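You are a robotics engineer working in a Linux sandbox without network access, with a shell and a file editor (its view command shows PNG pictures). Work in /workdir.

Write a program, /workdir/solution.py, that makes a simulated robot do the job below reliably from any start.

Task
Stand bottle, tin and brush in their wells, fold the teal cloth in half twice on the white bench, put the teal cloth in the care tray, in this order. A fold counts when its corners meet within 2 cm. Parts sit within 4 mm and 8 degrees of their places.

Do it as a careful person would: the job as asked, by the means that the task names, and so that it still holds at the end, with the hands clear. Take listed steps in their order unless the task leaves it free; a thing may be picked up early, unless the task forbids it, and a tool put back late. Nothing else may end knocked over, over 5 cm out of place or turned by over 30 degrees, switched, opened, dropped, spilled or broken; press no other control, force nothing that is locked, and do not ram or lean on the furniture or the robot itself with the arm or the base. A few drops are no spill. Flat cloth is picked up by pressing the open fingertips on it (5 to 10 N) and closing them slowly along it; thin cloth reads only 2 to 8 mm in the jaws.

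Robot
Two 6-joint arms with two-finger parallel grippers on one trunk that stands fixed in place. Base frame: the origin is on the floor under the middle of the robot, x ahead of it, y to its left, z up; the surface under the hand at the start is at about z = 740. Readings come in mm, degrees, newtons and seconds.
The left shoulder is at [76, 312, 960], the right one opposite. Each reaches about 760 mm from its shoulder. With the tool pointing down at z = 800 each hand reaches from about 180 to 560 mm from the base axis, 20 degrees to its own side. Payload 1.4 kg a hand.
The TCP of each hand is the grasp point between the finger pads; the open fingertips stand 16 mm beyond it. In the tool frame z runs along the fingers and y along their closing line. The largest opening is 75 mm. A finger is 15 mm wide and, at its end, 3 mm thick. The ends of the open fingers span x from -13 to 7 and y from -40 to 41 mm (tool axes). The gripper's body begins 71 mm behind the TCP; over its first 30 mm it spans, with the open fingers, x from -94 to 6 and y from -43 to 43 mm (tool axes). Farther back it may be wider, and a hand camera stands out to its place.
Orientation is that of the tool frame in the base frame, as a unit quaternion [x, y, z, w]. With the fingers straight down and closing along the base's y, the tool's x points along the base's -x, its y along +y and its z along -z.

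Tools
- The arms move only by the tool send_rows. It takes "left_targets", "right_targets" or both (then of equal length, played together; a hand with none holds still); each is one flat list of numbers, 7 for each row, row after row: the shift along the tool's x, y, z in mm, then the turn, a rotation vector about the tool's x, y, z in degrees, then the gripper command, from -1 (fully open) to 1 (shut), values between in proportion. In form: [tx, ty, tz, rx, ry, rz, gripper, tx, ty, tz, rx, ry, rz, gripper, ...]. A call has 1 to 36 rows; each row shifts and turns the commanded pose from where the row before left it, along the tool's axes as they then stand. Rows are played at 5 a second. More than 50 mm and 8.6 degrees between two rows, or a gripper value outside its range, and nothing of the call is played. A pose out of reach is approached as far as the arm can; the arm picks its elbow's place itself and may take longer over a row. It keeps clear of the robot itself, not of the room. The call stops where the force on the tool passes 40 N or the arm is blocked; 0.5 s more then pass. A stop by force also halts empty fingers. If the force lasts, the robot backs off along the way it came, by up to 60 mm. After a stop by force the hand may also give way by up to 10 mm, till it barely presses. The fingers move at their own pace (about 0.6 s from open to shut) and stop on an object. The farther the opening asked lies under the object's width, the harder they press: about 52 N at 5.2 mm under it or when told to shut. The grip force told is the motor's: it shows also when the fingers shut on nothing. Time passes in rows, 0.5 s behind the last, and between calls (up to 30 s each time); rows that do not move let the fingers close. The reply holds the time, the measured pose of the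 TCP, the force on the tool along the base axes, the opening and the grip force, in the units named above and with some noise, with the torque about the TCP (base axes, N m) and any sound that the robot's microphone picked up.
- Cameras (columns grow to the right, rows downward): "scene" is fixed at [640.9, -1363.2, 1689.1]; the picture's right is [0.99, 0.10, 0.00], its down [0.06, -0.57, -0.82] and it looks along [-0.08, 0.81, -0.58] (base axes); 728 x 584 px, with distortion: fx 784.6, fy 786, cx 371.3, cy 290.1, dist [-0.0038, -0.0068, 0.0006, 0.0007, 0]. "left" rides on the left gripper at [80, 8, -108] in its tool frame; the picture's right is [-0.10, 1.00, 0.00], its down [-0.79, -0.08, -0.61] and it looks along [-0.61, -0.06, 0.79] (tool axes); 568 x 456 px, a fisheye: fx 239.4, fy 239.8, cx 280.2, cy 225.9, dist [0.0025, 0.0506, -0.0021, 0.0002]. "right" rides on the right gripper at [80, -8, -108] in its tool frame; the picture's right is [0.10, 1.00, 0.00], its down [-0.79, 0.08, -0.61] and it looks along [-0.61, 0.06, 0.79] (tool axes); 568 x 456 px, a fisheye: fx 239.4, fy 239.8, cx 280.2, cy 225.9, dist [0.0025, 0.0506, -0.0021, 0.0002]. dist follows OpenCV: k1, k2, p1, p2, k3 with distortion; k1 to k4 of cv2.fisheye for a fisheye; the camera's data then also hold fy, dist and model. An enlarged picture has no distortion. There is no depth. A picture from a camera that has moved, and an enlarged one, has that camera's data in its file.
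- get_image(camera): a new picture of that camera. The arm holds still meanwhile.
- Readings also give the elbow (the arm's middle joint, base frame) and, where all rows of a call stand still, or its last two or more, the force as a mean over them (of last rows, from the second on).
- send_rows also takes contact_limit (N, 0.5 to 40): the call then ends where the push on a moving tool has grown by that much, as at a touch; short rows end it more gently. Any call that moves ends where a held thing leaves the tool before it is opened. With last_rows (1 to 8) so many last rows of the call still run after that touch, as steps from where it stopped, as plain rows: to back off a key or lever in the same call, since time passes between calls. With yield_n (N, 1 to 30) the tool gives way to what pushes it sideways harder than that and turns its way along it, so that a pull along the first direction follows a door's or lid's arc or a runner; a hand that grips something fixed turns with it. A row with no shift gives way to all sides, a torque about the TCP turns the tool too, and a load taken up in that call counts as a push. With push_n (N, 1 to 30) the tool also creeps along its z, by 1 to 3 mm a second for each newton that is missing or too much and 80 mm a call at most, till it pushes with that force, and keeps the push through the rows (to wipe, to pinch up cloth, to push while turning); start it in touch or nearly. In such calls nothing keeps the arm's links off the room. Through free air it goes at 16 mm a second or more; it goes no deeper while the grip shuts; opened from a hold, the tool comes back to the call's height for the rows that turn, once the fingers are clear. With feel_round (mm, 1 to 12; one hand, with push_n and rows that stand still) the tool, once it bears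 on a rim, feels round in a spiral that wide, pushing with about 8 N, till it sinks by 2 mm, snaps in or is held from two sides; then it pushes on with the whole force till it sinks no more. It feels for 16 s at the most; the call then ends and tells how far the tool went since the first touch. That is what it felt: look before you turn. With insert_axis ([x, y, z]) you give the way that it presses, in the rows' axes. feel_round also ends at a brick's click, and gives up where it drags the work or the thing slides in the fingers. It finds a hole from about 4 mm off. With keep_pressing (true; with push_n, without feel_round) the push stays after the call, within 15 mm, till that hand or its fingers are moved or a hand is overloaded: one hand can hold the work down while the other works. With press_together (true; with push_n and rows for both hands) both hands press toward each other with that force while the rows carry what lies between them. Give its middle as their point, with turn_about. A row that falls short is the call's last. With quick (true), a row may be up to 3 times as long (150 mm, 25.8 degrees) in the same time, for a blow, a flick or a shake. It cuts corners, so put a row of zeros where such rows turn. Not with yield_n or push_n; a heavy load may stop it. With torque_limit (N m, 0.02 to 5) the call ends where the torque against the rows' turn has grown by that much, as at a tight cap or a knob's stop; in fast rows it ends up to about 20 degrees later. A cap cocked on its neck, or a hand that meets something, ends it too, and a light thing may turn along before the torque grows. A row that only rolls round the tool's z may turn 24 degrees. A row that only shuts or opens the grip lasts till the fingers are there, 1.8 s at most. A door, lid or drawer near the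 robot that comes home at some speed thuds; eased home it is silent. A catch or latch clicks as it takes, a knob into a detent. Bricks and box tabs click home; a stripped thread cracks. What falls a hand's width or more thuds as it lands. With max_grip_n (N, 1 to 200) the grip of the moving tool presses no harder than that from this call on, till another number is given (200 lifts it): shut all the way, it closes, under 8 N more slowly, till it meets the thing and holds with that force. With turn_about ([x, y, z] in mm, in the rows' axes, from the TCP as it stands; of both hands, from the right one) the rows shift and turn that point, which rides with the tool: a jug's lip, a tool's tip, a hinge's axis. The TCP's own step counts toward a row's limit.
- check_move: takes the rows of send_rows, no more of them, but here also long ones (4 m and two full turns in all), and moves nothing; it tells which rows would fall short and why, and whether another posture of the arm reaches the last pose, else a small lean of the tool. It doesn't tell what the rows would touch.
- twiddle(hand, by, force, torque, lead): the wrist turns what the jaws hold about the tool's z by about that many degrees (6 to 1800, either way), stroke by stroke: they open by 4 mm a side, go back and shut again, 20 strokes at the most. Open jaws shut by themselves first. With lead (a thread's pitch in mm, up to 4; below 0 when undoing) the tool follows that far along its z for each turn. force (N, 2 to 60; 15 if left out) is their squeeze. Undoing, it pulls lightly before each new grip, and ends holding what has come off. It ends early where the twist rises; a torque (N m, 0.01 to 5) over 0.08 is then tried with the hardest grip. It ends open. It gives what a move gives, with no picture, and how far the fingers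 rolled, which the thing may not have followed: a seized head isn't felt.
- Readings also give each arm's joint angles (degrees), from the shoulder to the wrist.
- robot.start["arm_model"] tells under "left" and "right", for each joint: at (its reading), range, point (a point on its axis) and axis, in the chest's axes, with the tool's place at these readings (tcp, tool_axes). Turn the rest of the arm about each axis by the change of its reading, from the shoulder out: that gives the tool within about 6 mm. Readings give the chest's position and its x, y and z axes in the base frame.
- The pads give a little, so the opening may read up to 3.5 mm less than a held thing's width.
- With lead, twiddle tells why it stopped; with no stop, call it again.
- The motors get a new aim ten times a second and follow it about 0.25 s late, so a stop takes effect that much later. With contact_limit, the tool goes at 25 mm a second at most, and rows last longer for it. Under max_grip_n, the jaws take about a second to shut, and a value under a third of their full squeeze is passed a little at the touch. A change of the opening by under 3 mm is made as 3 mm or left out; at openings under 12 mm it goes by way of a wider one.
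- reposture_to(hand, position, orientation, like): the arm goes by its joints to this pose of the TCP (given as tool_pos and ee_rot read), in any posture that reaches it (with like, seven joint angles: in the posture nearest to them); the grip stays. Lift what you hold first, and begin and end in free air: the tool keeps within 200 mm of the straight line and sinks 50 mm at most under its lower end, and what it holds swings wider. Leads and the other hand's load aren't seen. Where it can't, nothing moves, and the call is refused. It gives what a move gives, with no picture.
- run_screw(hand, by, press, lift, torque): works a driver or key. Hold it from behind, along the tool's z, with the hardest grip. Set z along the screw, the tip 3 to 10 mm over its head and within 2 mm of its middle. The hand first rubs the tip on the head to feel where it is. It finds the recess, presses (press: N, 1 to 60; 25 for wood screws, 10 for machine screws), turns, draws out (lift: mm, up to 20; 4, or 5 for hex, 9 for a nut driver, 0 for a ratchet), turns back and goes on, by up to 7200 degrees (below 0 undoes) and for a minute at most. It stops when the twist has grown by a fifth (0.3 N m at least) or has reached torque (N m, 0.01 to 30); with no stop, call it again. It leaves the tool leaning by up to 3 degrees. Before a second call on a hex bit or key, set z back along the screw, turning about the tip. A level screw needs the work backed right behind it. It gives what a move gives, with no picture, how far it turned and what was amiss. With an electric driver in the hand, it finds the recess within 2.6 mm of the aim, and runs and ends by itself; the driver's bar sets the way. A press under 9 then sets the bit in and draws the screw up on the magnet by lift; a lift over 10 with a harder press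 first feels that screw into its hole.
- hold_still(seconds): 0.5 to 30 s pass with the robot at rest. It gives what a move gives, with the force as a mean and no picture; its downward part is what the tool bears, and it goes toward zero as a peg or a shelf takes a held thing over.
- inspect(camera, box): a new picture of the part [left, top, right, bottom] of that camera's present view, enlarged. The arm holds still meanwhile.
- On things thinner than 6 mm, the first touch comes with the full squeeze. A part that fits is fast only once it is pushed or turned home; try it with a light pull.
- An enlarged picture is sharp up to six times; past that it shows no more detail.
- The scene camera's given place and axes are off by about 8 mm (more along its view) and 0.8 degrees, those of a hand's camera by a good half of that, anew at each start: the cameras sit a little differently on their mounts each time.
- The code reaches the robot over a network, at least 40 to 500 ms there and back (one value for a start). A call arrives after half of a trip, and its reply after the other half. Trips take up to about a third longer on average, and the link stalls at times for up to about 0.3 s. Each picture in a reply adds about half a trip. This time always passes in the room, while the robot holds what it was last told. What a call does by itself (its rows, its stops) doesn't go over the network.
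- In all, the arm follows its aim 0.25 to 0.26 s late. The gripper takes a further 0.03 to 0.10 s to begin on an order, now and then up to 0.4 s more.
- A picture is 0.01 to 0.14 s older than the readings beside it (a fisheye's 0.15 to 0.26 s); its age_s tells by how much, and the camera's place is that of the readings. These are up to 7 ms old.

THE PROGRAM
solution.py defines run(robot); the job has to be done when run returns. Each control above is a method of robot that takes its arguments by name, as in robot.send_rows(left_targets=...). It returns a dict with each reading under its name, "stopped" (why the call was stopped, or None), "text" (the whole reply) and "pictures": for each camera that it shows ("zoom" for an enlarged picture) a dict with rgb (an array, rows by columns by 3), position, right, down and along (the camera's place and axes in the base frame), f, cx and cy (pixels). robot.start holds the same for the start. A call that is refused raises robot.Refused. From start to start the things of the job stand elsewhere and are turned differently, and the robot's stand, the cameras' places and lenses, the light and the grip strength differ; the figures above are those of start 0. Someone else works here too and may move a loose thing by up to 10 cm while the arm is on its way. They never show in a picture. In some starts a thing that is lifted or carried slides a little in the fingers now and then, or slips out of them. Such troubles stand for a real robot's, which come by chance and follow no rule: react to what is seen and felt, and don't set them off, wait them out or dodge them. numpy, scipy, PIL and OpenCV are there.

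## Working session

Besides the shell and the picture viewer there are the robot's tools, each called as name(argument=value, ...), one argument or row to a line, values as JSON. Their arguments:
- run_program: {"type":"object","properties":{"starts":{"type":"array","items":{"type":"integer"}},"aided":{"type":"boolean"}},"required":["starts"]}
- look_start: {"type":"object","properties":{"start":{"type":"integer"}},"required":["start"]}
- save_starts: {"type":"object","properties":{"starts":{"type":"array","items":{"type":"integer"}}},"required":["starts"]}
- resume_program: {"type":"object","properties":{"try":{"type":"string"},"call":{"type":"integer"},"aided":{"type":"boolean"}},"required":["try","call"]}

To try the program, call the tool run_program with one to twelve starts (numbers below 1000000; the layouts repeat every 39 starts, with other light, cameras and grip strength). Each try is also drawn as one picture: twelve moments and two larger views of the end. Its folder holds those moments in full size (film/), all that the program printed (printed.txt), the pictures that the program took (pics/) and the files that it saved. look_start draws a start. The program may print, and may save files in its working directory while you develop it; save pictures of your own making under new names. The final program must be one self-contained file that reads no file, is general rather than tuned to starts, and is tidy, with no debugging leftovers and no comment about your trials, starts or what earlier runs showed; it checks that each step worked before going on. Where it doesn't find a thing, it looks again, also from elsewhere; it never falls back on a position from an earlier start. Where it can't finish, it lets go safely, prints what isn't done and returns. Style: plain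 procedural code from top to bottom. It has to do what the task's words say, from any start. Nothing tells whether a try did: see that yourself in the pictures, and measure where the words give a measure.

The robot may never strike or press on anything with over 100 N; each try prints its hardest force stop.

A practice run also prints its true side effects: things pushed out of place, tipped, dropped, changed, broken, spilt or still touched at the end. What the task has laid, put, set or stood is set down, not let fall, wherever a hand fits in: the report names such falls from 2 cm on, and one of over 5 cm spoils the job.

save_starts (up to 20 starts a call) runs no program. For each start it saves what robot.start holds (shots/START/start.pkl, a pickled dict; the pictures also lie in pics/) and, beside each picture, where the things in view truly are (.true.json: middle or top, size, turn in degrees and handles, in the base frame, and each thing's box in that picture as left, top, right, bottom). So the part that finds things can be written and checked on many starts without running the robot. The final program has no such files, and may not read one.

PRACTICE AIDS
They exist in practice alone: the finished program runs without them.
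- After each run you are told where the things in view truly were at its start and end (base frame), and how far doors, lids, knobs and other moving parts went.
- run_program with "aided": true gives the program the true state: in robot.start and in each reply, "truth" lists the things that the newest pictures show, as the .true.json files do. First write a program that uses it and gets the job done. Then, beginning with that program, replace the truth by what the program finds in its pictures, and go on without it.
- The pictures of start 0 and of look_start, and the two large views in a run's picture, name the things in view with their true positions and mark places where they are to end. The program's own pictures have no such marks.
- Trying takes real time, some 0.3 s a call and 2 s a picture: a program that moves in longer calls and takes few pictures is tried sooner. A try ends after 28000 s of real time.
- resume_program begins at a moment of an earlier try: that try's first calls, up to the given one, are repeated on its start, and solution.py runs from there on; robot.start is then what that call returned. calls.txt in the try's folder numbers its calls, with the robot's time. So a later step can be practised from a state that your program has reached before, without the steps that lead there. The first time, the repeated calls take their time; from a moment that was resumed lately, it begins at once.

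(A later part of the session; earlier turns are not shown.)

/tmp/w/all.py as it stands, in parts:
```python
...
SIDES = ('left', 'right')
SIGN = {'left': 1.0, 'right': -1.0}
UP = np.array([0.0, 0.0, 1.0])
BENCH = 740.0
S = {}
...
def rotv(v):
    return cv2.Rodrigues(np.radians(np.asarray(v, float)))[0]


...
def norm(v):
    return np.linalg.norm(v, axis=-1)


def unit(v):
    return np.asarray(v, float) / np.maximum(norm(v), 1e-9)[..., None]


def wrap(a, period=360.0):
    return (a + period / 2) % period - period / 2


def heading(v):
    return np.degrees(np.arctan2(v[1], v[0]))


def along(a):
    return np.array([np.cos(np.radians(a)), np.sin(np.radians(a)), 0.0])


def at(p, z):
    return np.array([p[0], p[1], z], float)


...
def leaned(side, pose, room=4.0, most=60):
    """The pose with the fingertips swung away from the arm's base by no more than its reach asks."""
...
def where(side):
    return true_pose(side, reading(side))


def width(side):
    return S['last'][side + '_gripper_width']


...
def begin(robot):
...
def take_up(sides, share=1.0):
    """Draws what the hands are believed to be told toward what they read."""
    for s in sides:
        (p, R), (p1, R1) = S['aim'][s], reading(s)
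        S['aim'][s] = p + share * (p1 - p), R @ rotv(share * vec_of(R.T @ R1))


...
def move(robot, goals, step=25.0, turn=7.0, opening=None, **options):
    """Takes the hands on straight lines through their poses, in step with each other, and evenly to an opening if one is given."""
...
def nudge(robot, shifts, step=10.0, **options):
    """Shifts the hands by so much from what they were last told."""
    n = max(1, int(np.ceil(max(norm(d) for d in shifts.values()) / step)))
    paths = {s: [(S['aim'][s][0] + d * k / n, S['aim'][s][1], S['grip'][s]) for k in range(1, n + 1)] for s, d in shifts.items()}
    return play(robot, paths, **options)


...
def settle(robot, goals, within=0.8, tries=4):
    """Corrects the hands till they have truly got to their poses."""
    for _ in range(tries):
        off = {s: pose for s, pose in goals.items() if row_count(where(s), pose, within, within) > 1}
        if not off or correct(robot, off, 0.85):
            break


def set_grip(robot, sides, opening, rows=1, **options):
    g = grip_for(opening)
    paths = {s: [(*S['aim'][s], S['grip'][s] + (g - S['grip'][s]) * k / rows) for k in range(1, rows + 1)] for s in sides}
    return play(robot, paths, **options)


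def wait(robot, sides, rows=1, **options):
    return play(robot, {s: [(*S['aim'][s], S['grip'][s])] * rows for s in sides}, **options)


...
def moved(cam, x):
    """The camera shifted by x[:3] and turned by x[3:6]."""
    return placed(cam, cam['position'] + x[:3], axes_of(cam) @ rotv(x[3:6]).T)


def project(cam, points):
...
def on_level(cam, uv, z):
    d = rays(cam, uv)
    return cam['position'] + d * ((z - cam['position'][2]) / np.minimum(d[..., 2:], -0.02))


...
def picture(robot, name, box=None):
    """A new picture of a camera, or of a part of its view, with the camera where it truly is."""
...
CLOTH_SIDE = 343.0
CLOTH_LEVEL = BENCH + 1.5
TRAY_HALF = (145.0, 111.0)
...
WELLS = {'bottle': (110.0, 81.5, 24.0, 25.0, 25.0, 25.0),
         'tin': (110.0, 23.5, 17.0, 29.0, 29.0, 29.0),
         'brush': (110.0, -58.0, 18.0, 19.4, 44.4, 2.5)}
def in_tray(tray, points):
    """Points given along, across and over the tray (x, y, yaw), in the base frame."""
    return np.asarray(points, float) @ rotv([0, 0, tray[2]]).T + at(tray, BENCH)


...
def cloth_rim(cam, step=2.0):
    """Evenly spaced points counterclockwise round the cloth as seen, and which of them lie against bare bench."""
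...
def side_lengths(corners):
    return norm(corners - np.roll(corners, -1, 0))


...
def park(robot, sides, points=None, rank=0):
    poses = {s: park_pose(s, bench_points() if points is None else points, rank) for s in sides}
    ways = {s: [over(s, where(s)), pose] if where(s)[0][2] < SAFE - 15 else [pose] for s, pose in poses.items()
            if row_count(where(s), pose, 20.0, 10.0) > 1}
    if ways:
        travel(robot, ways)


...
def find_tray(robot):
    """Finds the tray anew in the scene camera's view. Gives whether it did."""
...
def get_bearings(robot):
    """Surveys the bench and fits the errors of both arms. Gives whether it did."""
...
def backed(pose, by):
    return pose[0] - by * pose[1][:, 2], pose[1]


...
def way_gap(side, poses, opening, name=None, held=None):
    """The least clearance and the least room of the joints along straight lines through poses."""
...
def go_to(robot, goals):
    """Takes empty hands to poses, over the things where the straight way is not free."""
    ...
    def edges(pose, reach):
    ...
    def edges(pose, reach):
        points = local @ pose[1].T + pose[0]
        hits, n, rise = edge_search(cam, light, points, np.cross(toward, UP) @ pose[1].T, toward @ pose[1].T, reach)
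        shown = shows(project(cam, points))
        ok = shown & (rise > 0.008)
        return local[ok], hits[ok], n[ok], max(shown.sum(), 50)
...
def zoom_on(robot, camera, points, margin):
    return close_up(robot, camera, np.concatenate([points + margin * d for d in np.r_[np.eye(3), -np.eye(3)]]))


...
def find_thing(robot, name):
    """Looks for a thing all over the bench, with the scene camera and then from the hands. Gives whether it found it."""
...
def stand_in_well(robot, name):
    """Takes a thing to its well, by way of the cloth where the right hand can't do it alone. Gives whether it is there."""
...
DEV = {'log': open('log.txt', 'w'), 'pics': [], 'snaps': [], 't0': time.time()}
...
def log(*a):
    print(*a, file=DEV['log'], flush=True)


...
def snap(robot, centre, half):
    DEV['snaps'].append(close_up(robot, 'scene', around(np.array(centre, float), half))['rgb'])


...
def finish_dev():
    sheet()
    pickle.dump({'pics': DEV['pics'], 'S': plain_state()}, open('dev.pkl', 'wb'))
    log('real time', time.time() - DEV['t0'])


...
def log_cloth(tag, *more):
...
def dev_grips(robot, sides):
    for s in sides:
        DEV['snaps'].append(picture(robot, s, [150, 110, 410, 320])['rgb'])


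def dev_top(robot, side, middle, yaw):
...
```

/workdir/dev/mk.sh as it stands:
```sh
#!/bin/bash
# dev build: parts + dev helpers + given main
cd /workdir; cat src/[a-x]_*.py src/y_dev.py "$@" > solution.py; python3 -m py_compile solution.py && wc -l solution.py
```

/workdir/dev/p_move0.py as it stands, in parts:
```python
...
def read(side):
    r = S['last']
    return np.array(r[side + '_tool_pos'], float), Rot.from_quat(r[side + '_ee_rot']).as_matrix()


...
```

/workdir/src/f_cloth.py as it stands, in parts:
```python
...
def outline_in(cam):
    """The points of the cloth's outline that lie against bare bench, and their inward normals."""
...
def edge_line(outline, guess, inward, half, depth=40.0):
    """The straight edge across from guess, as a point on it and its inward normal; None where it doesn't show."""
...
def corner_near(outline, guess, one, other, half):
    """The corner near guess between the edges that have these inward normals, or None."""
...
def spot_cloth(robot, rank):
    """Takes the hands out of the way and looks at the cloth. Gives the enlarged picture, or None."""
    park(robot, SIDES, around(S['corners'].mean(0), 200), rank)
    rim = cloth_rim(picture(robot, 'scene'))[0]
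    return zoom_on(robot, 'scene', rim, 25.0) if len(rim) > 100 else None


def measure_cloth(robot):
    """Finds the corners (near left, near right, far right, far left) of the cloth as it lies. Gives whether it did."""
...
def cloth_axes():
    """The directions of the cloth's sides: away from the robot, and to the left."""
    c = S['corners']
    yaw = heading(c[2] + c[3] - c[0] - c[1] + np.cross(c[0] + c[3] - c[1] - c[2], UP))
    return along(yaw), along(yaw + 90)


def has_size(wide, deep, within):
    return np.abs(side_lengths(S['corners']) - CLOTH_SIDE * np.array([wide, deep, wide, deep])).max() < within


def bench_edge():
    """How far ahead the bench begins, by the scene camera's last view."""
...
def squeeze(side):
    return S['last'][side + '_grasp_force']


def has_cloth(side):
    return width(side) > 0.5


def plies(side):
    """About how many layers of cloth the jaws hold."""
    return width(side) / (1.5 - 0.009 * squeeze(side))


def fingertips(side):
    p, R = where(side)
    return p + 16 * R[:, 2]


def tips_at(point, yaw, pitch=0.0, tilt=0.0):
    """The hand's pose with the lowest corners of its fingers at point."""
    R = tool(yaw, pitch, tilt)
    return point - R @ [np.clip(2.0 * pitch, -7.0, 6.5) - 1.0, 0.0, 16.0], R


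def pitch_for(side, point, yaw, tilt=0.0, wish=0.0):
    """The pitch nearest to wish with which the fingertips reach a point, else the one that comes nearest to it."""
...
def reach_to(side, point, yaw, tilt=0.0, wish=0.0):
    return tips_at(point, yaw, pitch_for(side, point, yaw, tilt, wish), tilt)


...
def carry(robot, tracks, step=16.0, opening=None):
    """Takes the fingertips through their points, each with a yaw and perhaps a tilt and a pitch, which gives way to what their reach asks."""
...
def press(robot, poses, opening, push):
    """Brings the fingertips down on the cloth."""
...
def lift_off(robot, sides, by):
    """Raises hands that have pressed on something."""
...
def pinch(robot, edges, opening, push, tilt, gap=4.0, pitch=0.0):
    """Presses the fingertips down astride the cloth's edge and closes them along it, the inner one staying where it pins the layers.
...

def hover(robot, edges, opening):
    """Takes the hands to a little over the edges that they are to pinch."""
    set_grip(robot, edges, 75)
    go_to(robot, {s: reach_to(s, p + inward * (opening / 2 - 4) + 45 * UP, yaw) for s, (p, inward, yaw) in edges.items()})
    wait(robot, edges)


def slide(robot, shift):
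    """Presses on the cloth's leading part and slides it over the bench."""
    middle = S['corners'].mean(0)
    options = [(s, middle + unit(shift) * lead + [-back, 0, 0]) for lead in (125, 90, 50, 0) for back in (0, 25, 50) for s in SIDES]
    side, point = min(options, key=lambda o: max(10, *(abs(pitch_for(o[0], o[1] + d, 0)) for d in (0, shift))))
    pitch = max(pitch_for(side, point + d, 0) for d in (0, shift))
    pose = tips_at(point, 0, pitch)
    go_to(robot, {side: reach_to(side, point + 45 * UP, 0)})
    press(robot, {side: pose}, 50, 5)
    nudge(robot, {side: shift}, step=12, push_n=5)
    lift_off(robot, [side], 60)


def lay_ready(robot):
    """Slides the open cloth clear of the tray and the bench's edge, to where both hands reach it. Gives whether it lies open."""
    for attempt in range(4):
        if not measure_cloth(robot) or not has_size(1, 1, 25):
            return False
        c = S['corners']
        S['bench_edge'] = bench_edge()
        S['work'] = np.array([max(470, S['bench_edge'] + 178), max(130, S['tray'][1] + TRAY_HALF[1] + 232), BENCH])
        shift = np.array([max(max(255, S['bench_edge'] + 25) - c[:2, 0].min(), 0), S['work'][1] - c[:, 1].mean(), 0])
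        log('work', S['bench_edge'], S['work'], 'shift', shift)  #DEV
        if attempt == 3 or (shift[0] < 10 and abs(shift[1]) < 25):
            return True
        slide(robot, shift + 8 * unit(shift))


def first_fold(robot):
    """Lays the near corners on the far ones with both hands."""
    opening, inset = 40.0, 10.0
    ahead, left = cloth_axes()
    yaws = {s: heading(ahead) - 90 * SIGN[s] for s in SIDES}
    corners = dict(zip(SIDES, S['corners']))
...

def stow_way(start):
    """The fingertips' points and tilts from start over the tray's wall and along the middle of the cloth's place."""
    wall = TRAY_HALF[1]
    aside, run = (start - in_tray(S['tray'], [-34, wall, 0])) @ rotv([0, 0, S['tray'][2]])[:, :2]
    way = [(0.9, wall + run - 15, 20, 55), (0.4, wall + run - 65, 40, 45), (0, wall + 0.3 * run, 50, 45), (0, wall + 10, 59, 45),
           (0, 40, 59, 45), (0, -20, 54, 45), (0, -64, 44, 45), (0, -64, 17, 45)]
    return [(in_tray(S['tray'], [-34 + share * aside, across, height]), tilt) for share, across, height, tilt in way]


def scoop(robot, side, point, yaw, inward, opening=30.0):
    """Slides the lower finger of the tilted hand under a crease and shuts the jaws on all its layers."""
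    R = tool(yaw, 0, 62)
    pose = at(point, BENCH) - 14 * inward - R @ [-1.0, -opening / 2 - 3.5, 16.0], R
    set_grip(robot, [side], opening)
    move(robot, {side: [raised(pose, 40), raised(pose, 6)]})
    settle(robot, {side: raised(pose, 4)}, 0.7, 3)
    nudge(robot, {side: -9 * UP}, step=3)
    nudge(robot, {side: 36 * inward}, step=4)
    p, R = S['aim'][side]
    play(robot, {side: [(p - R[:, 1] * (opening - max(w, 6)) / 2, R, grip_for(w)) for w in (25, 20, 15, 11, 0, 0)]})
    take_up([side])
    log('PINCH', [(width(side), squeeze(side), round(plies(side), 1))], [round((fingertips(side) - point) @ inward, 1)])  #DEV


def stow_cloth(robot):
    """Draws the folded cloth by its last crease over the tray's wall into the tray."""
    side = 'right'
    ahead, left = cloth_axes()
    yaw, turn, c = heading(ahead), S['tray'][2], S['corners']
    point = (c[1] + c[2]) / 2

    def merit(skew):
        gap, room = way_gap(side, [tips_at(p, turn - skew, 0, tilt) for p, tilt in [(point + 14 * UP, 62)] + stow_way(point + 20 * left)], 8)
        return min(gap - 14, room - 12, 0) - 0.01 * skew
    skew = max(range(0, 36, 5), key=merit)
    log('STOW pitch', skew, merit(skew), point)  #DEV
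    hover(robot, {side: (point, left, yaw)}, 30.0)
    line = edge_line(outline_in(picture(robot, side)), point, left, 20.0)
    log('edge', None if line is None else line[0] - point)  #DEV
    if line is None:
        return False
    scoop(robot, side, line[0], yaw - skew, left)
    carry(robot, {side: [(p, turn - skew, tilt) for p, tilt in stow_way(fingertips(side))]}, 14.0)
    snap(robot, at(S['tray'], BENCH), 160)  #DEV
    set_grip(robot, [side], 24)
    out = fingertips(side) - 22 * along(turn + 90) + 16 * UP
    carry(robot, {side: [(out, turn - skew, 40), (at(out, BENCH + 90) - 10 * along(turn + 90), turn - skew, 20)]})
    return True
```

```bash
cd /workdir && cp src/f_cloth.py dev/f_cloth_034.py && python3 - <<'E'
s=open('src/f_cloth.py').read()
i=s.index('def hover(robot')
head=s[:i]
tail='''def hover(robot, edges, opening):
    """Takes the hands to a little over the edges that they are to pinch. Gives the outline as each sees it, or None where the cloth has moved."""
    set_grip(robot, edges, 75)
    go_to(robot, {s: reach_to(s, p + inward * (opening / 2 - 4) + 45 * UP, yaw) for s, (p, inward, yaw) in edges.items()})
    wait(robot, edges)
    outlines, measured = {s: outline_in(picture(robot, s)) for s in edges}, S['corners'][:, :2].astype(np.float32)
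    for s, (points, _) in outlines.items():
        off = [abs(cv2.pointPolygonTest(measured, tuple(p[:2]), True)) for p in points[norm(points - edges[s][0]) < 160]]
        log('hover', s, len(off), np.percentile(off, [50, 80]) if off else None)  #DEV
        if len(off) < 10 or np.percentile(off, 80) > 20:
            return None
    return outlines


def put_back(robot, edges):
    """Lays what the hands hold back at the edges where they took it, lets go and strokes it flat."""
    log('PUT BACK')  #DEV
    carry(robot, {s: [(at(p + 24 * inward, BENCH + 10), yaw)] for s, (p, inward, yaw) in edges.items()})
    set_grip(robot, edges, 24)
    carry(robot, {s: [(at(p - 18 * inward, BENCH + h), yaw) for h in (10, 60)] for s, (p, inward, yaw) in edges.items()}, 6.0)


def slide(robot, shift):
    """Presses on the cloth's leading part and slides it over the bench."""
    middle = S['corners'].mean(0)
    options = [(s, middle + unit(shift) * lead + [-back, 0, 0]) for lead in (125, 90, 50, 0) for back in (0, 25, 50) for s in SIDES]
    side, point = min(options, key=lambda o: max(10, *(abs(pitch_for(o[0], o[1] + d, 0)) for d in (0, shift))))
    pitch = max(pitch_for(side, point + d, 0) for d in (0, shift))
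    pose = tips_at(point, 0, pitch)
    go_to(robot, {side: reach_to(side, point + 45 * UP, 0)})
    press(robot, {side: pose}, 50, 5)
    nudge(robot, {side: shift}, step=12, push_n=5)
    lift_off(robot, [side], 60)


def lay_ready(robot):
    """Slides the open cloth clear of the tray and the bench's edge, to where both hands reach it. Gives whether it still lies open."""
    for _ in range(3):
        c, edge = S['corners'], bench_edge()
        S['work'] = np.array([max(470, edge + 178), max(130, S['tray'][1] + TRAY_HALF[1] + 232), BENCH])
        shift = np.array([max(max(255, edge + 25) - c[:2, 0].min(), 0), S['work'][1] - c[:, 1].mean(), 0])
        log('work', edge, S['work'], 'shift', shift)  #DEV
        if shift[0] < 10 and abs(shift[1]) < 25:
            break
        slide(robot, shift + 8 * unit(shift))
        if count_folds(robot) != 0:
            return False
    return True


def first_fold(robot, attempt):
    """Lays the near corners on the far ones with both hands."""
    opening, inset, tails = 40.0, 10.0, {'left': 31.0, 'right': 26.0}
    if not lay_ready(robot):
        return
    ahead, left = cloth_axes()

    def edges_at(corners):
        return {s: (corner - SIGN[s] * inset * left, ahead, heading(ahead) - 90 * SIGN[s]) for s, corner in zip(SIDES, corners)}
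    outlines = hover(robot, edges_at(S['corners']), opening)
    corners = [corner_near(outlines[s], corner, ahead, -SIGN[s] * left, 22.0) for s, corner in zip(SIDES, S['corners'])] if outlines else [None]
    if any(corner is None for corner in corners):
        return
    log('corners', np.array(corners) - S['corners'][:2])  #DEV
    pinch(robot, edges_at(corners), opening, 9 + attempt, 1.5)
    half = norm(fingertips('left') - fingertips('right')) / 2 - 1
    lift_off(robot, SIDES, 30)
    if any(plies(s) < 1.5 for s in SIDES):
        return put_back(robot, edges_at(corners))
    start = (fingertips('left') + fingertips('right')) / 2
    end = S['work'] + [-250, 0, 120]
    end[0] = min(end[0], start[0] - 10) if start[0] > 235 else end[0]
    carry(robot, {s: [(p + [0, SIGN[s] * half, 0], -90 * SIGN[s]) for p in (at((start + end) / 2, BENCH + 80), end)] for s in SIDES})
    dev_grips(robot, SIDES)  #DEV
    far = {s: at(end + [255, SIGN[s] * CLOTH_SIDE / 2, 0], CLOTH_LEVEL) for s in SIDES}
    outline = outline_in(zoom_on(robot, 'scene', np.array(list(far.values())), 100.0))
    seen = {s: corner_near(outline, far[s], along(180), along(-90 * SIGN[s]), 35.0) for s in SIDES}
    log_cloth('dragged', seen)  #DEV
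    shifts = [seen[s] - far[s] for s in SIDES if seen[s] is not None] or [np.zeros(3)]
    far = {s: far[s] + shifts[0] if seen[s] is None else seen[s] for s in SIDES}

    def way(points, tail=1.0):
        left = unit(far['left'] - far['right'])
        ahead, middle = np.cross(left, UP), at(far['left'] + far['right'], 2 * BENCH) / 2
        return {s: [(middle + (a - tail * tails[s]) * ahead + SIGN[s] * half * left + h * UP, heading(ahead) - 90 * SIGN[s]) for a, h in points] for s in SIDES}
    carry(robot, way([(-155, 130), (-92, 94), (-38, 46)]))
    for s in SIDES:
        seen = corner_near(outline_in(picture(robot, s)), far[s], along(180), along(-90 * SIGN[s]), 18.0)
        log('far corner', s, None if seen is None else seen - far[s])  #DEV
        far[s] = seen if seen is not None and norm(seen - far[s]) < 25 else far[s]
    log_cloth('near the end', far)  #DEV
    settle(robot, carry(robot, way([(-8, 15), (0, 7)])), 1.5, 2)
    log('release', [fingertips(s) for s in SIDES], [width(s) for s in SIDES])  #DEV
    set_grip(robot, SIDES, 24)
    carry(robot, way([(2, 9), (2, 55)], 0.0), 6.0)
    dev_grips(robot, SIDES)  #DEV


def second_fold(robot, attempt):
    """Lays the right end of the folded cloth on its left end."""
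    side, across, opening = 'left', 82.0, 46.0
    ahead, left = cloth_axes()
    yaw, c = heading(ahead), S['corners']
    point = c[2] - across * ahead
    outlines = hover(robot, {side: (point, left, yaw)}, opening)
    line = outlines and edge_line(outlines[side], point, left, 20.0)
    if not line:
        return
    log('edge', line[0] - point)  #DEV
    pinch(robot, {side: (line[0], left, yaw)}, opening, 10 + attempt, 2.5 - 0.5 * attempt)
    lift_off(robot, [side], 25)
    if not 3.2 < plies(side) < 8:
        return put_back(robot, {side: (line[0], left, yaw)})
    drag = max(c[3][1] - max(185, S['tray'][1] + TRAY_HALF[1] + 390), 10)
    end = at(c[3] - across * ahead - drag * left, BENCH)
    carry(robot, {side: [(end - 290 * left + 45 * UP, yaw), (end - 260 * left + 70 * UP, yaw)]})
    dev_grips(robot, [side])  #DEV
    carry(robot, {side: [(end - (155 + opening - 10) * left + 80 * UP, yaw)]})
    cam = picture(robot, side)
    corner = corner_near(outline_in(cam), end + across * ahead, -ahead, -left, 30.0)
    line = edge_line(outline_in(cam), end, -left, 70.0)
    log_cloth('dragged2', corner, line, end + across * ahead)  #DEV
    if corner is not None and line is not None:
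        corner = on_level(cam, project(cam, corner), BENCH + 9)
        left = -line[1]
        ahead = np.cross(left, UP)
        end, yaw = at(corner - across * ahead, BENCH), heading(ahead)
    settle(robot, carry(robot, {side: [(end + (a - opening + 10) * left + h * UP, yaw) for a, h in ((-85, 65), (-29, 40), (-4, 19), (0, 11))]}), 1.5, 2)
    log('release', fingertips(side), width(side))  #DEV
    snap(robot, end - 86 * left, 130)  #DEV
    set_grip(robot, [side], 24)
    carry(robot, {side: [(end + 8 * left + 12 * UP, yaw), (end + 8 * left + 60 * UP, yaw)]}, 6.0)
    dev_top(robot, side, end - 60 * left, yaw)  #DEV


'''
j=s.index('def stow_way'); k=s.index('def stow_cloth')
tail+=s[j:k]
tail+='''def stow_cloth(robot, attempt):
    """Draws the folded cloth by its last crease over the tray's wall into the tray."""
    side = 'right'
    if not find_tray(robot):
        return
    ahead, left = cloth_axes()
    yaw, turn, c = heading(ahead), S['tray'][2], S['corners']
    point = (c[1] + c[2]) / 2

    def merit(skew):
        gap, room = way_gap(side, [tips_at(p, turn - skew, 0, tilt) for p, tilt in [(point + 14 * UP, 62)] + stow_way(point + 20 * left)], 8)
        return min(gap - 14, room - 12, 0) - 0.01 * skew
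    skew = max(range(0, 36, 5), key=merit)
    log('STOW pitch', skew, merit(skew), point)  #DEV
    outlines = hover(robot, {side: (point, left, yaw)}, 30.0)
    line = outlines and edge_line(outlines[side], point, left, 20.0)
    if not line:
        return
    log('edge', line[0] - point)  #DEV
    scoop(robot, side, line[0], yaw - skew, left, 36 + 4 * attempt)
    if plies(side) > 2.5:
        carry(robot, {side: [(p, turn - skew, tilt) for p, tilt in stow_way(fingertips(side))]}, 14.0)
    snap(robot, at(S['tray'], BENCH), 160)  #DEV
    set_grip(robot, [side], 24)
    out = fingertips(side) - 22 * along(turn + 90) + 16 * UP
    carry(robot, {side: [(out, turn - skew, 40), (at(out, BENCH + 90) - 10 * along(turn + 90), turn - skew, 20)]})
    S['corners'] = S['corners'] + in_tray(S['tray'], [-34, 0, 0]) - at(c.mean(0), BENCH)


def lies_in_tray(robot):
    """Whether the folded cloth lies inside the walls of its place in the tray."""
    for rank in range(2):
        cam = spot_cloth(robot, rank)
        if cam is not None:
            rim = (on_level(cam, project(cam, cloth_rim(cam)[0]), BENCH + 12) - in_tray(S['tray'], [-34, 0, 0])) @ rotv([0, 0, S['tray'][2]])
            log_cloth('end', cam)  #DEV
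            log('INTRAY', rim.min(0)[:2], rim.max(0)[:2], round(wrap(cv2.minAreaRect(rim[:, :2].astype(np.float32))[2], 90)))  #DEV
            if np.abs(rim[:, :2]).max() < 116 and np.ptp(rim[:, :2], axis=0).min() > 140:
                return True
    return False


def fold_and_stow(robot):
    """Folds the cloth twice and lays it in the tray, measuring it after each step. Gives how many of these steps are done."""
    steps, attempts, done = (first_fold, second_fold, stow_cloth), [0, 0, 0], 0
    folds = count_folds(robot)
    while folds is not None and attempts[folds] < 4:
        done = folds
        steps[folds](robot, attempts[folds])
        attempts[folds] += 1
        if folds == 2 and lies_in_tray(robot):
            return 3
        folds = count_folds(robot)
    return done
'''
s=head+tail
s=s.replace('''def has_size(wide, deep, within):
    return np.abs(side_lengths(S['corners']) - CLOTH_SIDE * np.array([wide, deep, wide, deep])).max() < within
''','''def count_folds(robot):
    """How often the cloth on the bench is folded in half, by its size; None where that fits none of its shapes."""
    if measure_cloth(robot):
        for folds, shape in enumerate(([1, 1], [1, 0.5], [0.5, 0.5])):
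            if np.abs(side_lengths(S['corners']) - CLOTH_SIDE * np.tile(shape, 2)).max() < 30:
                return folds
    return None
''')
s=s.replace("def scoop(robot, side, point, yaw, inward, opening=30.0):","def scoop(robot, side, point, yaw, inward, depth, opening=30.0):").replace("{side: 36 * inward}","{side: depth * inward}")
s=s.replace('''def has_cloth(side):
    return width(side) > 0.5


''','')
open('src/f_cloth.py','w').write(s)
open('src/g_run.py','w').write('''

# ---------------------------------------------------------------- the job

STEPS = ['stand the bottle in its well', 'stand the tin in its well', 'stand the brush in its well',
         'fold the cloth in half', 'fold it in half again', 'put it in the tray']


def do_job(robot):
    """Does the steps in their order as far as they work, and strikes those that did from the list."""
    if not get_bearings(robot):
        return
    for name in WELLS:
        find_thing(robot, name)
    for name in WELLS:
        if not stand_in_well(robot, name):
            return
        log('DONE', name, S['last']['t'])  #DEV
        del S['to do'][0]
    log_cloth('surveyed')  #DEV
    del S['to do'][:fold_and_stow(robot)]


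def let_go(robot):
    """Lowers whatever the hands still hold till it bears on something, opens them and takes them out of the way."""
    for side in SIDES:
        if squeeze(side) > 15 and width(side) > 0.5:
            take_up([side])
            nudge(robot, {side: min(BENCH + 8 - fingertips(side)[2], -1.0) * UP}, contact_limit=15)
            set_grip(robot, [side], 75, 2)
            move(robot, {side: leaned(side, backed(where(side), 70), 0.0, 12)}, step=12)
    park(robot, SIDES)


def run(robot):
    begin(robot)
    S['to do'] = list(STEPS)
    try:
        do_job(robot)
    except robot.Refused as refusal:
        print('A call was refused:', refusal)
    let_go(robot)
    print('Not done: ' + '; '.join(S['to do']) if S['to do'] else 'The job is done.')
''')
open('dev/m20.py','w').write('''

job = run


def run(robot):
    try:
        job(robot)
    finally:
        finish_dev()
''')
E
dev/mk.sh dev/m20.py; grep -h "^measured" runs/03[34]_start*/log.txt | sed 's/.*\]\] //' | awk 'NR%2==0' | head -40 | tr '\n' ' '
```

```text
2261 solution.py
[359.4 169.9 350.6 170.6] [343.4 342.2 342.9 341.9] [356.4 172.7 344.1 173.5] [343.4 343.2 343.2 342.4] [370.2 171.2 351.9 173.7] [342.2 343.9 342.7 343.3] [352.7 169.4 347.6 160.5] [343.1 342.5 342.7 341.9] [353.8 170.  343.2 169.6] [343.5 343.5 342.7 343. ] [354.3 170.4 342.5 171.7] [342.7 343.4 342.3 342.6] [187.5 176.8 179.8 163.8] [356.8 171.2 343.9 174.9] [343.8 341.6 343.6 341.6] [360.1 171.4 344.5 170.9] [344.2 342.1 344.  342.1] [366.5 170.5 344.3 173.7] [343.7 342.1 343.4 342.1] [172.  182.1 186.3 171.6] [373.4 170.4 344.9 175.1] [343.8 342.  343.3 342.1] [343.4 342.  343.  341.8] [343.4 343.2 343.2 342.4] [361.5 169.  343.6 169.9] [342.2 340.7 343.1 341.6] [343.1 342.5 342.7 341.9] [343.5 343.5 342.7 343. ]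 [355.9 170.9 343.7 168. ] [342.8 340.5 342.8 342.7] [343.4 342.8 343.  342.6] [343.8 341.6 343.6 341.6] [344.1 342.1 344.  342. ] [368.5 169.4 344.6 165.8] [344.  339.2 343.9 342.3] [344.7 342.1 344.6 342.3] [373.6 170.1 344.9 169.6] 
```

run_program(
  starts=[1,26,29,7,24,5,6,16,18,32,36,38],
  aided=true,
)

```text
start 1: the program ran to its end; ended at 364 s after 328 calls; force stops 0; side effects: none; picture: runs/035_start1/film.png
truly, at the start (base frame, mm): polish bottle middle [296.0, 257.0, 797.0], turned -176.0 degrees; wax tin middle [392.0, 289.0, 756.0], turned 0.0 degrees; upholstery brush middle [310.0, 366.0, 758.0], turned -129.0 degrees; teal cloth middle [371.0, -19.0, 741.0], its own corners [[184.0, 148.0, 741.0], [207.0, -195.0, 741.0], [549.0, -179.0, 741.0], [526.0, 164.0, 741.0]], 100% lying open; white bench top [495.0, -15.0, 740.0], turned -90.0 degrees; care tray top [311.0, -325.0, 744.0], turned -90.0 degrees; care tray middle [345.0, -325.0, 752.0], turned -90.0 degrees
truly, at the end (base frame, mm): polish bottle middle [454.0, -244.0, 801.0], turned 109.0 degrees; wax tin middle [455.0, -302.0, 760.0], turned -12.0 degrees; upholstery brush middle [456.0, -385.0, 762.0], turned 90.0 degrees; teal cloth middle [411.0, 117.0, 746.0], its own corners [[487.0, 200.0, 743.0], [493.0, 201.0, 742.0], [494.0, 197.0, 748.0], [479.0, 200.0, 741.0]], 27% lying open; white bench top [495.0, -15.0, 740.0], turned -90.0 degrees; care tray top [311.0, -325.0, 744.0], turned -90.0 degrees; care tray middle [345.0, -325.0, 752.0], turned -90.0 degrees
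Not done: fold it in half again; put it in the tray

start 26: the program ran to its end; ended at 410 s after 338 calls; force stops 0; side effects: none; picture: runs/035_start26/film.png
truly, at the start (base frame, mm): polish bottle middle [686.0, 290.0, 797.0], turned -56.0 degrees; wax tin middle [449.0, 472.0, 756.0], turned -9.0 degrees; upholstery brush middle [568.0, 287.0, 758.0], turned -114.0 degrees; teal cloth middle [582.0, 48.0, 741.0], its own corners [[391.0, 210.0, 741.0], [422.0, -132.0, 741.0], [763.0, -108.0, 741.0], [732.0, 234.0, 741.0]], 100% lying open; white bench top [695.0, 35.0, 740.0], turned -90.0 degrees; care tray top [511.0, -275.0, 744.0], turned -90.0 degrees; care tray middle [545.0, -275.0, 752.0], turned -90.0 degrees
truly, at the end (base frame, mm): polish bottle middle [654.0, -194.0, 801.0], turned -116.0 degrees; wax tin middle [654.0, -252.0, 760.0], turned -46.0 degrees; upholstery brush middle [654.0, -335.0, 762.0], turned -90.0 degrees; teal cloth middle [454.0, 170.0, 746.0], its own corners [[537.0, 247.0, 742.0], [533.0, 251.0, 753.0], [528.0, 254.0, 753.0], [531.0, 248.0, 741.0]], 27% lying open; white bench top [695.0, 35.0, 740.0], turned -90.0 degrees; care tray top [510.0, -275.0, 744.0], turned -90.0 degrees; care tray middle [544.0, -275.0, 752.0], turned -90.0 degrees
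Not done: fold it in half again; put it in the tray

start 29: the program ran to its end; ended at 422 s after 319 calls; force stops 0; side effects: none; picture: runs/035_start29/film.png
truly, at the start (base frame, mm): polish bottle middle [638.0, 326.0, 797.0], turned -21.0 degrees; wax tin middle [434.0, 273.0, 756.0], turned 40.0 degrees; upholstery brush middle [474.0, 435.0, 758.0], turned -43.0 degrees; teal cloth middle [434.0, 27.0, 741.0], its own corners [[249.0, 195.0, 741.0], [269.0, -148.0, 741.0], [610.0, -135.0, 741.0], [591.0, 208.0, 741.0]], 100% lying open; white bench top [595.0, 35.0, 740.0], turned -90.0 degrees; care tray top [411.0, -275.0, 744.0], turned -90.0 degrees; care tray middle [445.0, -275.0, 752.0], turned -90.0 degrees
truly, at the end (base frame, mm): polish bottle middle [556.0, -194.0, 801.0], turned -98.0 degrees; wax tin middle [556.0, -252.0, 760.0], turned 35.0 degrees; upholstery brush middle [556.0, -333.0, 762.0], turned 90.0 degrees; teal cloth middle [416.0, 167.0, 746.0], its own corners [[498.0, 245.0, 741.0], [490.0, 258.0, 741.0], [491.0, 250.0, 755.0], [489.0, 246.0, 741.0]], 27% lying open; white bench top [595.0, 35.0, 740.0], turned -90.0 degrees; care tray top [411.0, -275.0, 744.0], turned -90.0 degrees; care tray middle [445.0, -275.0, 752.0], turned -90.0 degrees
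Not done: fold it in half again; put it in the tray

start 7: the program ran to its end; ended at 399 s after 323 calls; force stops 1, the hardest at 40 N; side effects: none; picture: runs/035_start7/film.png
truly, at the start (base frame, mm): polish bottle middle [505.0, 324.0, 797.0], turned -9.0 degrees; wax tin middle [633.0, 413.0, 756.0], turned -57.0 degrees; upholstery brush middle [387.0, 293.0, 758.0], turned -1.0 degrees; teal cloth middle [507.0, 35.0, 741.0], its own corners [[310.0, 190.0, 741.0], [355.0, -151.0, 741.0], [694.0, -114.0, 741.0], [650.0, 227.0, 741.0]], 100% lying open; white bench top [645.0, 35.0, 740.0], turned -90.0 degrees; care tray top [461.0, -275.0, 744.0], turned -90.0 degrees; care tray middle [495.0, -275.0, 752.0], turned -90.0 degrees
truly, at the end (base frame, mm): polish bottle middle [604.0, -194.0, 801.0], turned -87.0 degrees; wax tin middle [605.0, -253.0, 760.0], turned -87.0 degrees; upholstery brush middle [603.0, -336.0, 762.0], turned -90.0 degrees; teal cloth middle [407.0, 168.0, 746.0], its own corners [[487.0, 246.0, 742.0], [489.0, 254.0, 744.0], [491.0, 244.0, 748.0], [479.0, 246.0, 741.0]], 28% lying open; white bench top [645.0, 35.0, 740.0], turned -90.0 degrees; care tray top [460.0, -275.0, 744.0], turned -90.0 degrees; care tray middle [494.0, -276.0, 752.0], turned -90.0 degrees
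Not done: fold it in half again; put it in the tray

start 24: the program ran to its end; ended at 540 s after 345 calls; force stops 0; side effects: none; picture: runs/035_start24/film.png
truly, at the start (base frame, mm): polish bottle middle [373.0, 366.0, 797.0], turned 113.0 degrees; wax tin middle [374.0, 463.0, 756.0], turned 133.0 degrees; upholstery brush middle [501.0, 413.0, 758.0], turned -51.0 degrees; teal cloth middle [525.0, 142.0, 741.0], its own corners [[353.0, 324.0, 741.0], [347.0, -20.0, 741.0], [688.0, -32.0, 741.0], [695.0, 311.0, 741.0]], 100% lying open; white bench top [645.0, 135.0, 740.0], turned -90.0 degrees; care tray top [461.0, -175.0, 744.0], turned -90.0 degrees; care tray middle [495.0, -175.0, 752.0], turned -90.0 degrees
truly, at the end (base frame, mm): polish bottle middle [605.0, -94.0, 801.0], turned 33.0 degrees; wax tin middle [604.0, -149.0, 760.0], turned 99.0 degrees; upholstery brush middle [606.0, -234.0, 762.0], turned 90.0 degrees; teal cloth middle [400.0, 131.0, 743.0], its own corners [[463.0, 310.0, 757.0], [485.0, -28.0, 756.0], [485.0, -33.0, 741.0], [466.0, 309.0, 741.0]], 52% lying open; white bench top [645.0, 135.0, 740.0], turned -90.0 degrees; care tray top [461.0, -175.0, 744.0], turned -90.0 degrees; care tray middle [495.0, -175.0, 752.0], turned -90.0 degrees
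Not done: fold it in half again; put it in the tray

start 5: the program ran to its end; ended at 426 s after 348 calls; force stops 0; side effects: none; picture: runs/035_start5/film.png
truly, at the start (base frame, mm): polish bottle middle [652.0, 180.0, 797.0], turned -18.0 degrees; wax tin middle [407.0, 175.0, 756.0], turned 32.0 degrees; upholstery brush middle [372.0, 318.0, 758.0], turned -107.0 degrees; teal cloth middle [554.0, -48.0, 741.0], its own corners [[378.0, 130.0, 741.0], [379.0, -213.0, 741.0], [721.0, -219.0, 741.0], [720.0, 124.0, 741.0]], 100% lying open; white bench top [645.0, -65.0, 740.0], turned -90.0 degrees; care tray top [461.0, -375.0, 744.0], turned -90.0 degrees; care tray middle [495.0, -375.0, 752.0], turned -90.0 degrees
truly, at the end (base frame, mm): polish bottle middle [604.0, -294.0, 801.0], turned -84.0 degrees; wax tin middle [603.0, -353.0, 760.0], turned 43.0 degrees; upholstery brush middle [605.0, -433.0, 762.0], turned -90.0 degrees; teal cloth middle [452.0, -390.0, 750.0], its own corners [[534.0, -310.0, 747.0], [538.0, -309.0, 748.0], [535.0, -315.0, 753.0], [525.0, -310.0, 745.0]], 27% lying open; white bench top [645.0, -65.0, 740.0], turned -90.0 degrees; care tray top [460.0, -376.0, 744.0], turned -90.0 degrees; care tray middle [494.0, -376.0, 752.0], turned -90.0 degrees
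The job is done.

start 6: the program ran to its end; ended at 560 s after 338 calls; force stops 0; side effects: none; picture: runs/035_start6/film.png
truly, at the start (base frame, mm): polish bottle middle [560.0, 334.0, 797.0], turned 121.0 degrees; wax tin middle [678.0, 179.0, 756.0], turned 28.0 degrees; upholstery brush middle [380.0, 351.0, 758.0], turned -85.0 degrees; teal cloth middle [455.0, 5.0, 741.0], its own corners [[260.0, 161.0, 741.0], [301.0, -180.0, 741.0], [641.0, -145.0, 741.0], [600.0, 196.0, 741.0]], 100% lying open; white bench top [595.0, -15.0, 740.0], turned -90.0 degrees; care tray top [411.0, -325.0, 744.0], turned -90.0 degrees; care tray middle [445.0, -325.0, 752.0], turned -90.0 degrees
truly, at the end (base frame, mm): polish bottle middle [556.0, -244.0, 801.0], turned 39.0 degrees; wax tin middle [555.0, -303.0, 760.0], turned 22.0 degrees; upholstery brush middle [555.0, -385.0, 762.0], turned 90.0 degrees; teal cloth middle [397.0, -333.0, 749.0], its own corners [[479.0, -250.0, 747.0], [479.0, -251.0, 748.0], [477.0, -256.0, 751.0], [473.0, -251.0, 745.0]], 26% lying open; white bench top [595.0, -15.0, 740.0], turned -90.0 degrees; care tray top [411.0, -325.0, 744.0], turned -90.0 degrees; care tray middle [445.0, -325.0, 752.0], turned -90.0 degrees
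The job is done.

start 16: the program ran to its end; ended at 563 s after 373 calls; force stops 0; side effects: none; picture: runs/035_start16/film.png
truly, at the start (base frame, mm): polish bottle middle [586.0, 256.0, 797.0], turned 77.0 degrees; wax tin middle [649.0, 351.0, 756.0], turned -86.0 degrees; upholstery brush middle [385.0, 261.0, 758.0], turned -122.0 degrees; teal cloth middle [405.0, -8.0, 741.0], its own corners [[222.0, 163.0, 741.0], [237.0, -180.0, 741.0], [579.0, -172.0, 741.0], [564.0, 171.0, 741.0]], 100% lying open; white bench top [545.0, -15.0, 740.0], turned -90.0 degrees; care tray top [361.0, -325.0, 744.0], turned -90.0 degrees; care tray middle [395.0, -325.0, 752.0], turned -90.0 degrees
truly, at the end (base frame, mm): polish bottle middle [506.0, -244.0, 801.0], turned 11.0 degrees; wax tin middle [505.0, -303.0, 760.0], turned -108.0 degrees; upholstery brush middle [504.0, -383.0, 762.0], turned 90.0 degrees; teal cloth middle [357.0, -328.0, 749.0], its own corners [[444.0, -247.0, 746.0], [437.0, -245.0, 747.0], [435.0, -250.0, 754.0], [434.0, -246.0, 745.0]], 27% lying open; white bench top [545.0, -15.0, 740.0], turned -90.0 degrees; care tray top [361.0, -325.0, 744.0], turned -90.0 degrees; care tray middle [395.0, -325.0, 752.0], turned -90.0 degrees
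The job is done.

start 18: the program ran to its end; ended at 458 s after 353 calls; force stops 0; side effects: none; picture: runs/035_start18/film.png
truly, at the start (base frame, mm): polish bottle middle [661.0, 293.0, 797.0], turned 30.0 degrees; wax tin middle [330.0, 227.0, 756.0], turned 126.0 degrees; upholstery brush middle [373.0, 378.0, 758.0], turned -84.0 degrees; teal cloth middle [510.0, 0.0, 741.0], its own corners [[309.0, 149.0, 741.0], [364.0, -190.0, 741.0], [702.0, -142.0, 741.0], [647.0, 197.0, 741.0]], 100% lying open; white bench top [645.0, -15.0, 740.0], turned -90.0 degrees; care tray top [461.0, -325.0, 744.0], turned -90.0 degrees; care tray middle [495.0, -325.0, 752.0], turned -90.0 degrees
truly, at the end (base frame, mm): polish bottle middle [606.0, -244.0, 801.0], turned -43.0 degrees; wax tin middle [606.0, -303.0, 760.0], turned 132.0 degrees; upholstery brush middle [605.0, -384.0, 762.0], turned 91.0 degrees; teal cloth middle [442.0, -328.0, 750.0], its own corners [[523.0, -246.0, 746.0], [524.0, -245.0, 748.0], [524.0, -251.0, 755.0], [515.0, -246.0, 745.0]], 26% lying open; white bench top [645.0, -15.0, 740.0], turned -90.0 degrees; care tray top [461.0, -325.0, 744.0], turned -90.0 degrees; care tray middle [495.0, -325.0, 752.0], turned -90.0 degrees
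The job is done.

start 32: the program ran to its end; ended at 525 s after 438 calls; force stops 0; side effects: none; picture: runs/035_start32/film.png
truly, at the start (base frame, mm): polish bottle middle [495.0, 374.0, 797.0], turned 24.0 degrees; wax tin middle [687.0, 378.0, 756.0], turned -178.0 degrees; upholstery brush middle [445.0, 485.0, 758.0], turned -170.0 degrees; teal cloth middle [541.0, 135.0, 741.0], its own corners [[365.0, 313.0, 741.0], [367.0, -31.0, 741.0], [708.0, -36.0, 741.0], [707.0, 308.0, 741.0]], 100% lying open; white bench top [645.0, 135.0, 740.0], turned -90.0 degrees; care tray top [461.0, -175.0, 744.0], turned -90.0 degrees; care tray middle [495.0, -175.0, 752.0], turned -90.0 degrees
truly, at the end (base frame, mm): polish bottle middle [605.0, -94.0, 801.0], turned -45.0 degrees; wax tin middle [606.0, -152.0, 760.0], turned 157.0 degrees; upholstery brush middle [608.0, -235.0, 762.0], turned 89.0 degrees; teal cloth middle [533.0, 121.0, 743.0], its own corners [[370.0, 298.0, 763.0], [366.0, -31.0, 741.0], [708.0, -35.0, 741.0], [631.0, 265.0, 741.0]], 83% lying open; white bench top [645.0, 135.0, 740.0], turned -90.0 degrees; care tray top [461.0, -175.0, 744.0], turned -90.0 degrees; care tray middle [495.0, -175.0, 752.0], turned -90.0 degrees
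Not done: fold the cloth in half; fold it in half again; put it in the tray

start 36: the program ran to its end; ended at 556 s after 340 calls; force stops 0; side effects: none; picture: runs/035_start36/film.png
truly, at the start (base frame, mm): polish bottle middle [754.0, 149.0, 797.0], turned 147.0 degrees; wax tin middle [447.0, 194.0, 756.0], turned 158.0 degrees; upholstery brush middle [353.0, 233.0, 758.0], turned -112.0 degrees; teal cloth middle [533.0, -60.0, 741.0], its own corners [[360.0, 121.0, 741.0], [355.0, -222.0, 741.0], [697.0, -234.0, 741.0], [702.0, 109.0, 741.0]], 100% lying open; white bench top [645.0, -65.0, 740.0], turned -90.0 degrees; care tray top [461.0, -375.0, 744.0], turned -90.0 degrees; care tray middle [495.0, -375.0, 752.0], turned -90.0 degrees
truly, at the end (base frame, mm): polish bottle middle [606.0, -294.0, 801.0], turned 80.0 degrees; wax tin middle [605.0, -352.0, 760.0], turned 149.0 degrees; upholstery brush middle [608.0, -435.0, 762.0], turned -90.0 degrees; teal cloth middle [446.0, -377.0, 750.0], its own corners [[531.0, -298.0, 746.0], [527.0, -294.0, 747.0], [526.0, -301.0, 759.0], [522.0, -297.0, 745.0]], 26% lying open; white bench top [645.0, -65.0, 740.0], turned -90.0 degrees; care tray top [461.0, -375.0, 744.0], turned -90.0 degrees; care tray middle [495.0, -375.0, 752.0], turned -90.0 degrees
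The job is done.

start 38: the program ran to its end; ended at 421 s after 323 calls; force stops 0; side effects: none; picture: runs/035_start38/film.png
truly, at the start (base frame, mm): polish bottle middle [377.0, 232.0, 797.0], turned -61.0 degrees; wax tin middle [712.0, 150.0, 756.0], turned 19.0 degrees; upholstery brush middle [538.0, 304.0, 758.0], turned -164.0 degrees; teal cloth middle [458.0, 11.0, 741.0], its own corners [[269.0, 175.0, 741.0], [297.0, -167.0, 741.0], [637.0, -147.0, 741.0], [610.0, 195.0, 741.0]], 100% lying open; white bench top [595.0, -15.0, 740.0], turned -90.0 degrees; care tray top [411.0, -325.0, 744.0], turned -90.0 degrees; care tray middle [445.0, -325.0, 752.0], turned -90.0 degrees
truly, at the end (base frame, mm): polish bottle middle [556.0, -244.0, 801.0], turned -127.0 degrees; wax tin middle [558.0, -302.0, 760.0], turned 20.0 degrees; upholstery brush middle [556.0, -383.0, 762.0], turned -90.0 degrees; teal cloth middle [399.0, 141.0, 746.0], its own corners [[477.0, 221.0, 742.0], [473.0, 232.0, 741.0], [479.0, 220.0, 756.0], [468.0, 222.0, 741.0]], 28% lying open; white bench top [595.0, -15.0, 740.0], turned -90.0 degrees; care tray top [412.0, -325.0, 744.0], turned -90.0 degrees; care tray middle [446.0, -325.0, 752.0], turned -90.0 degrees
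Not done: fold it in half again; put it in the tray
```

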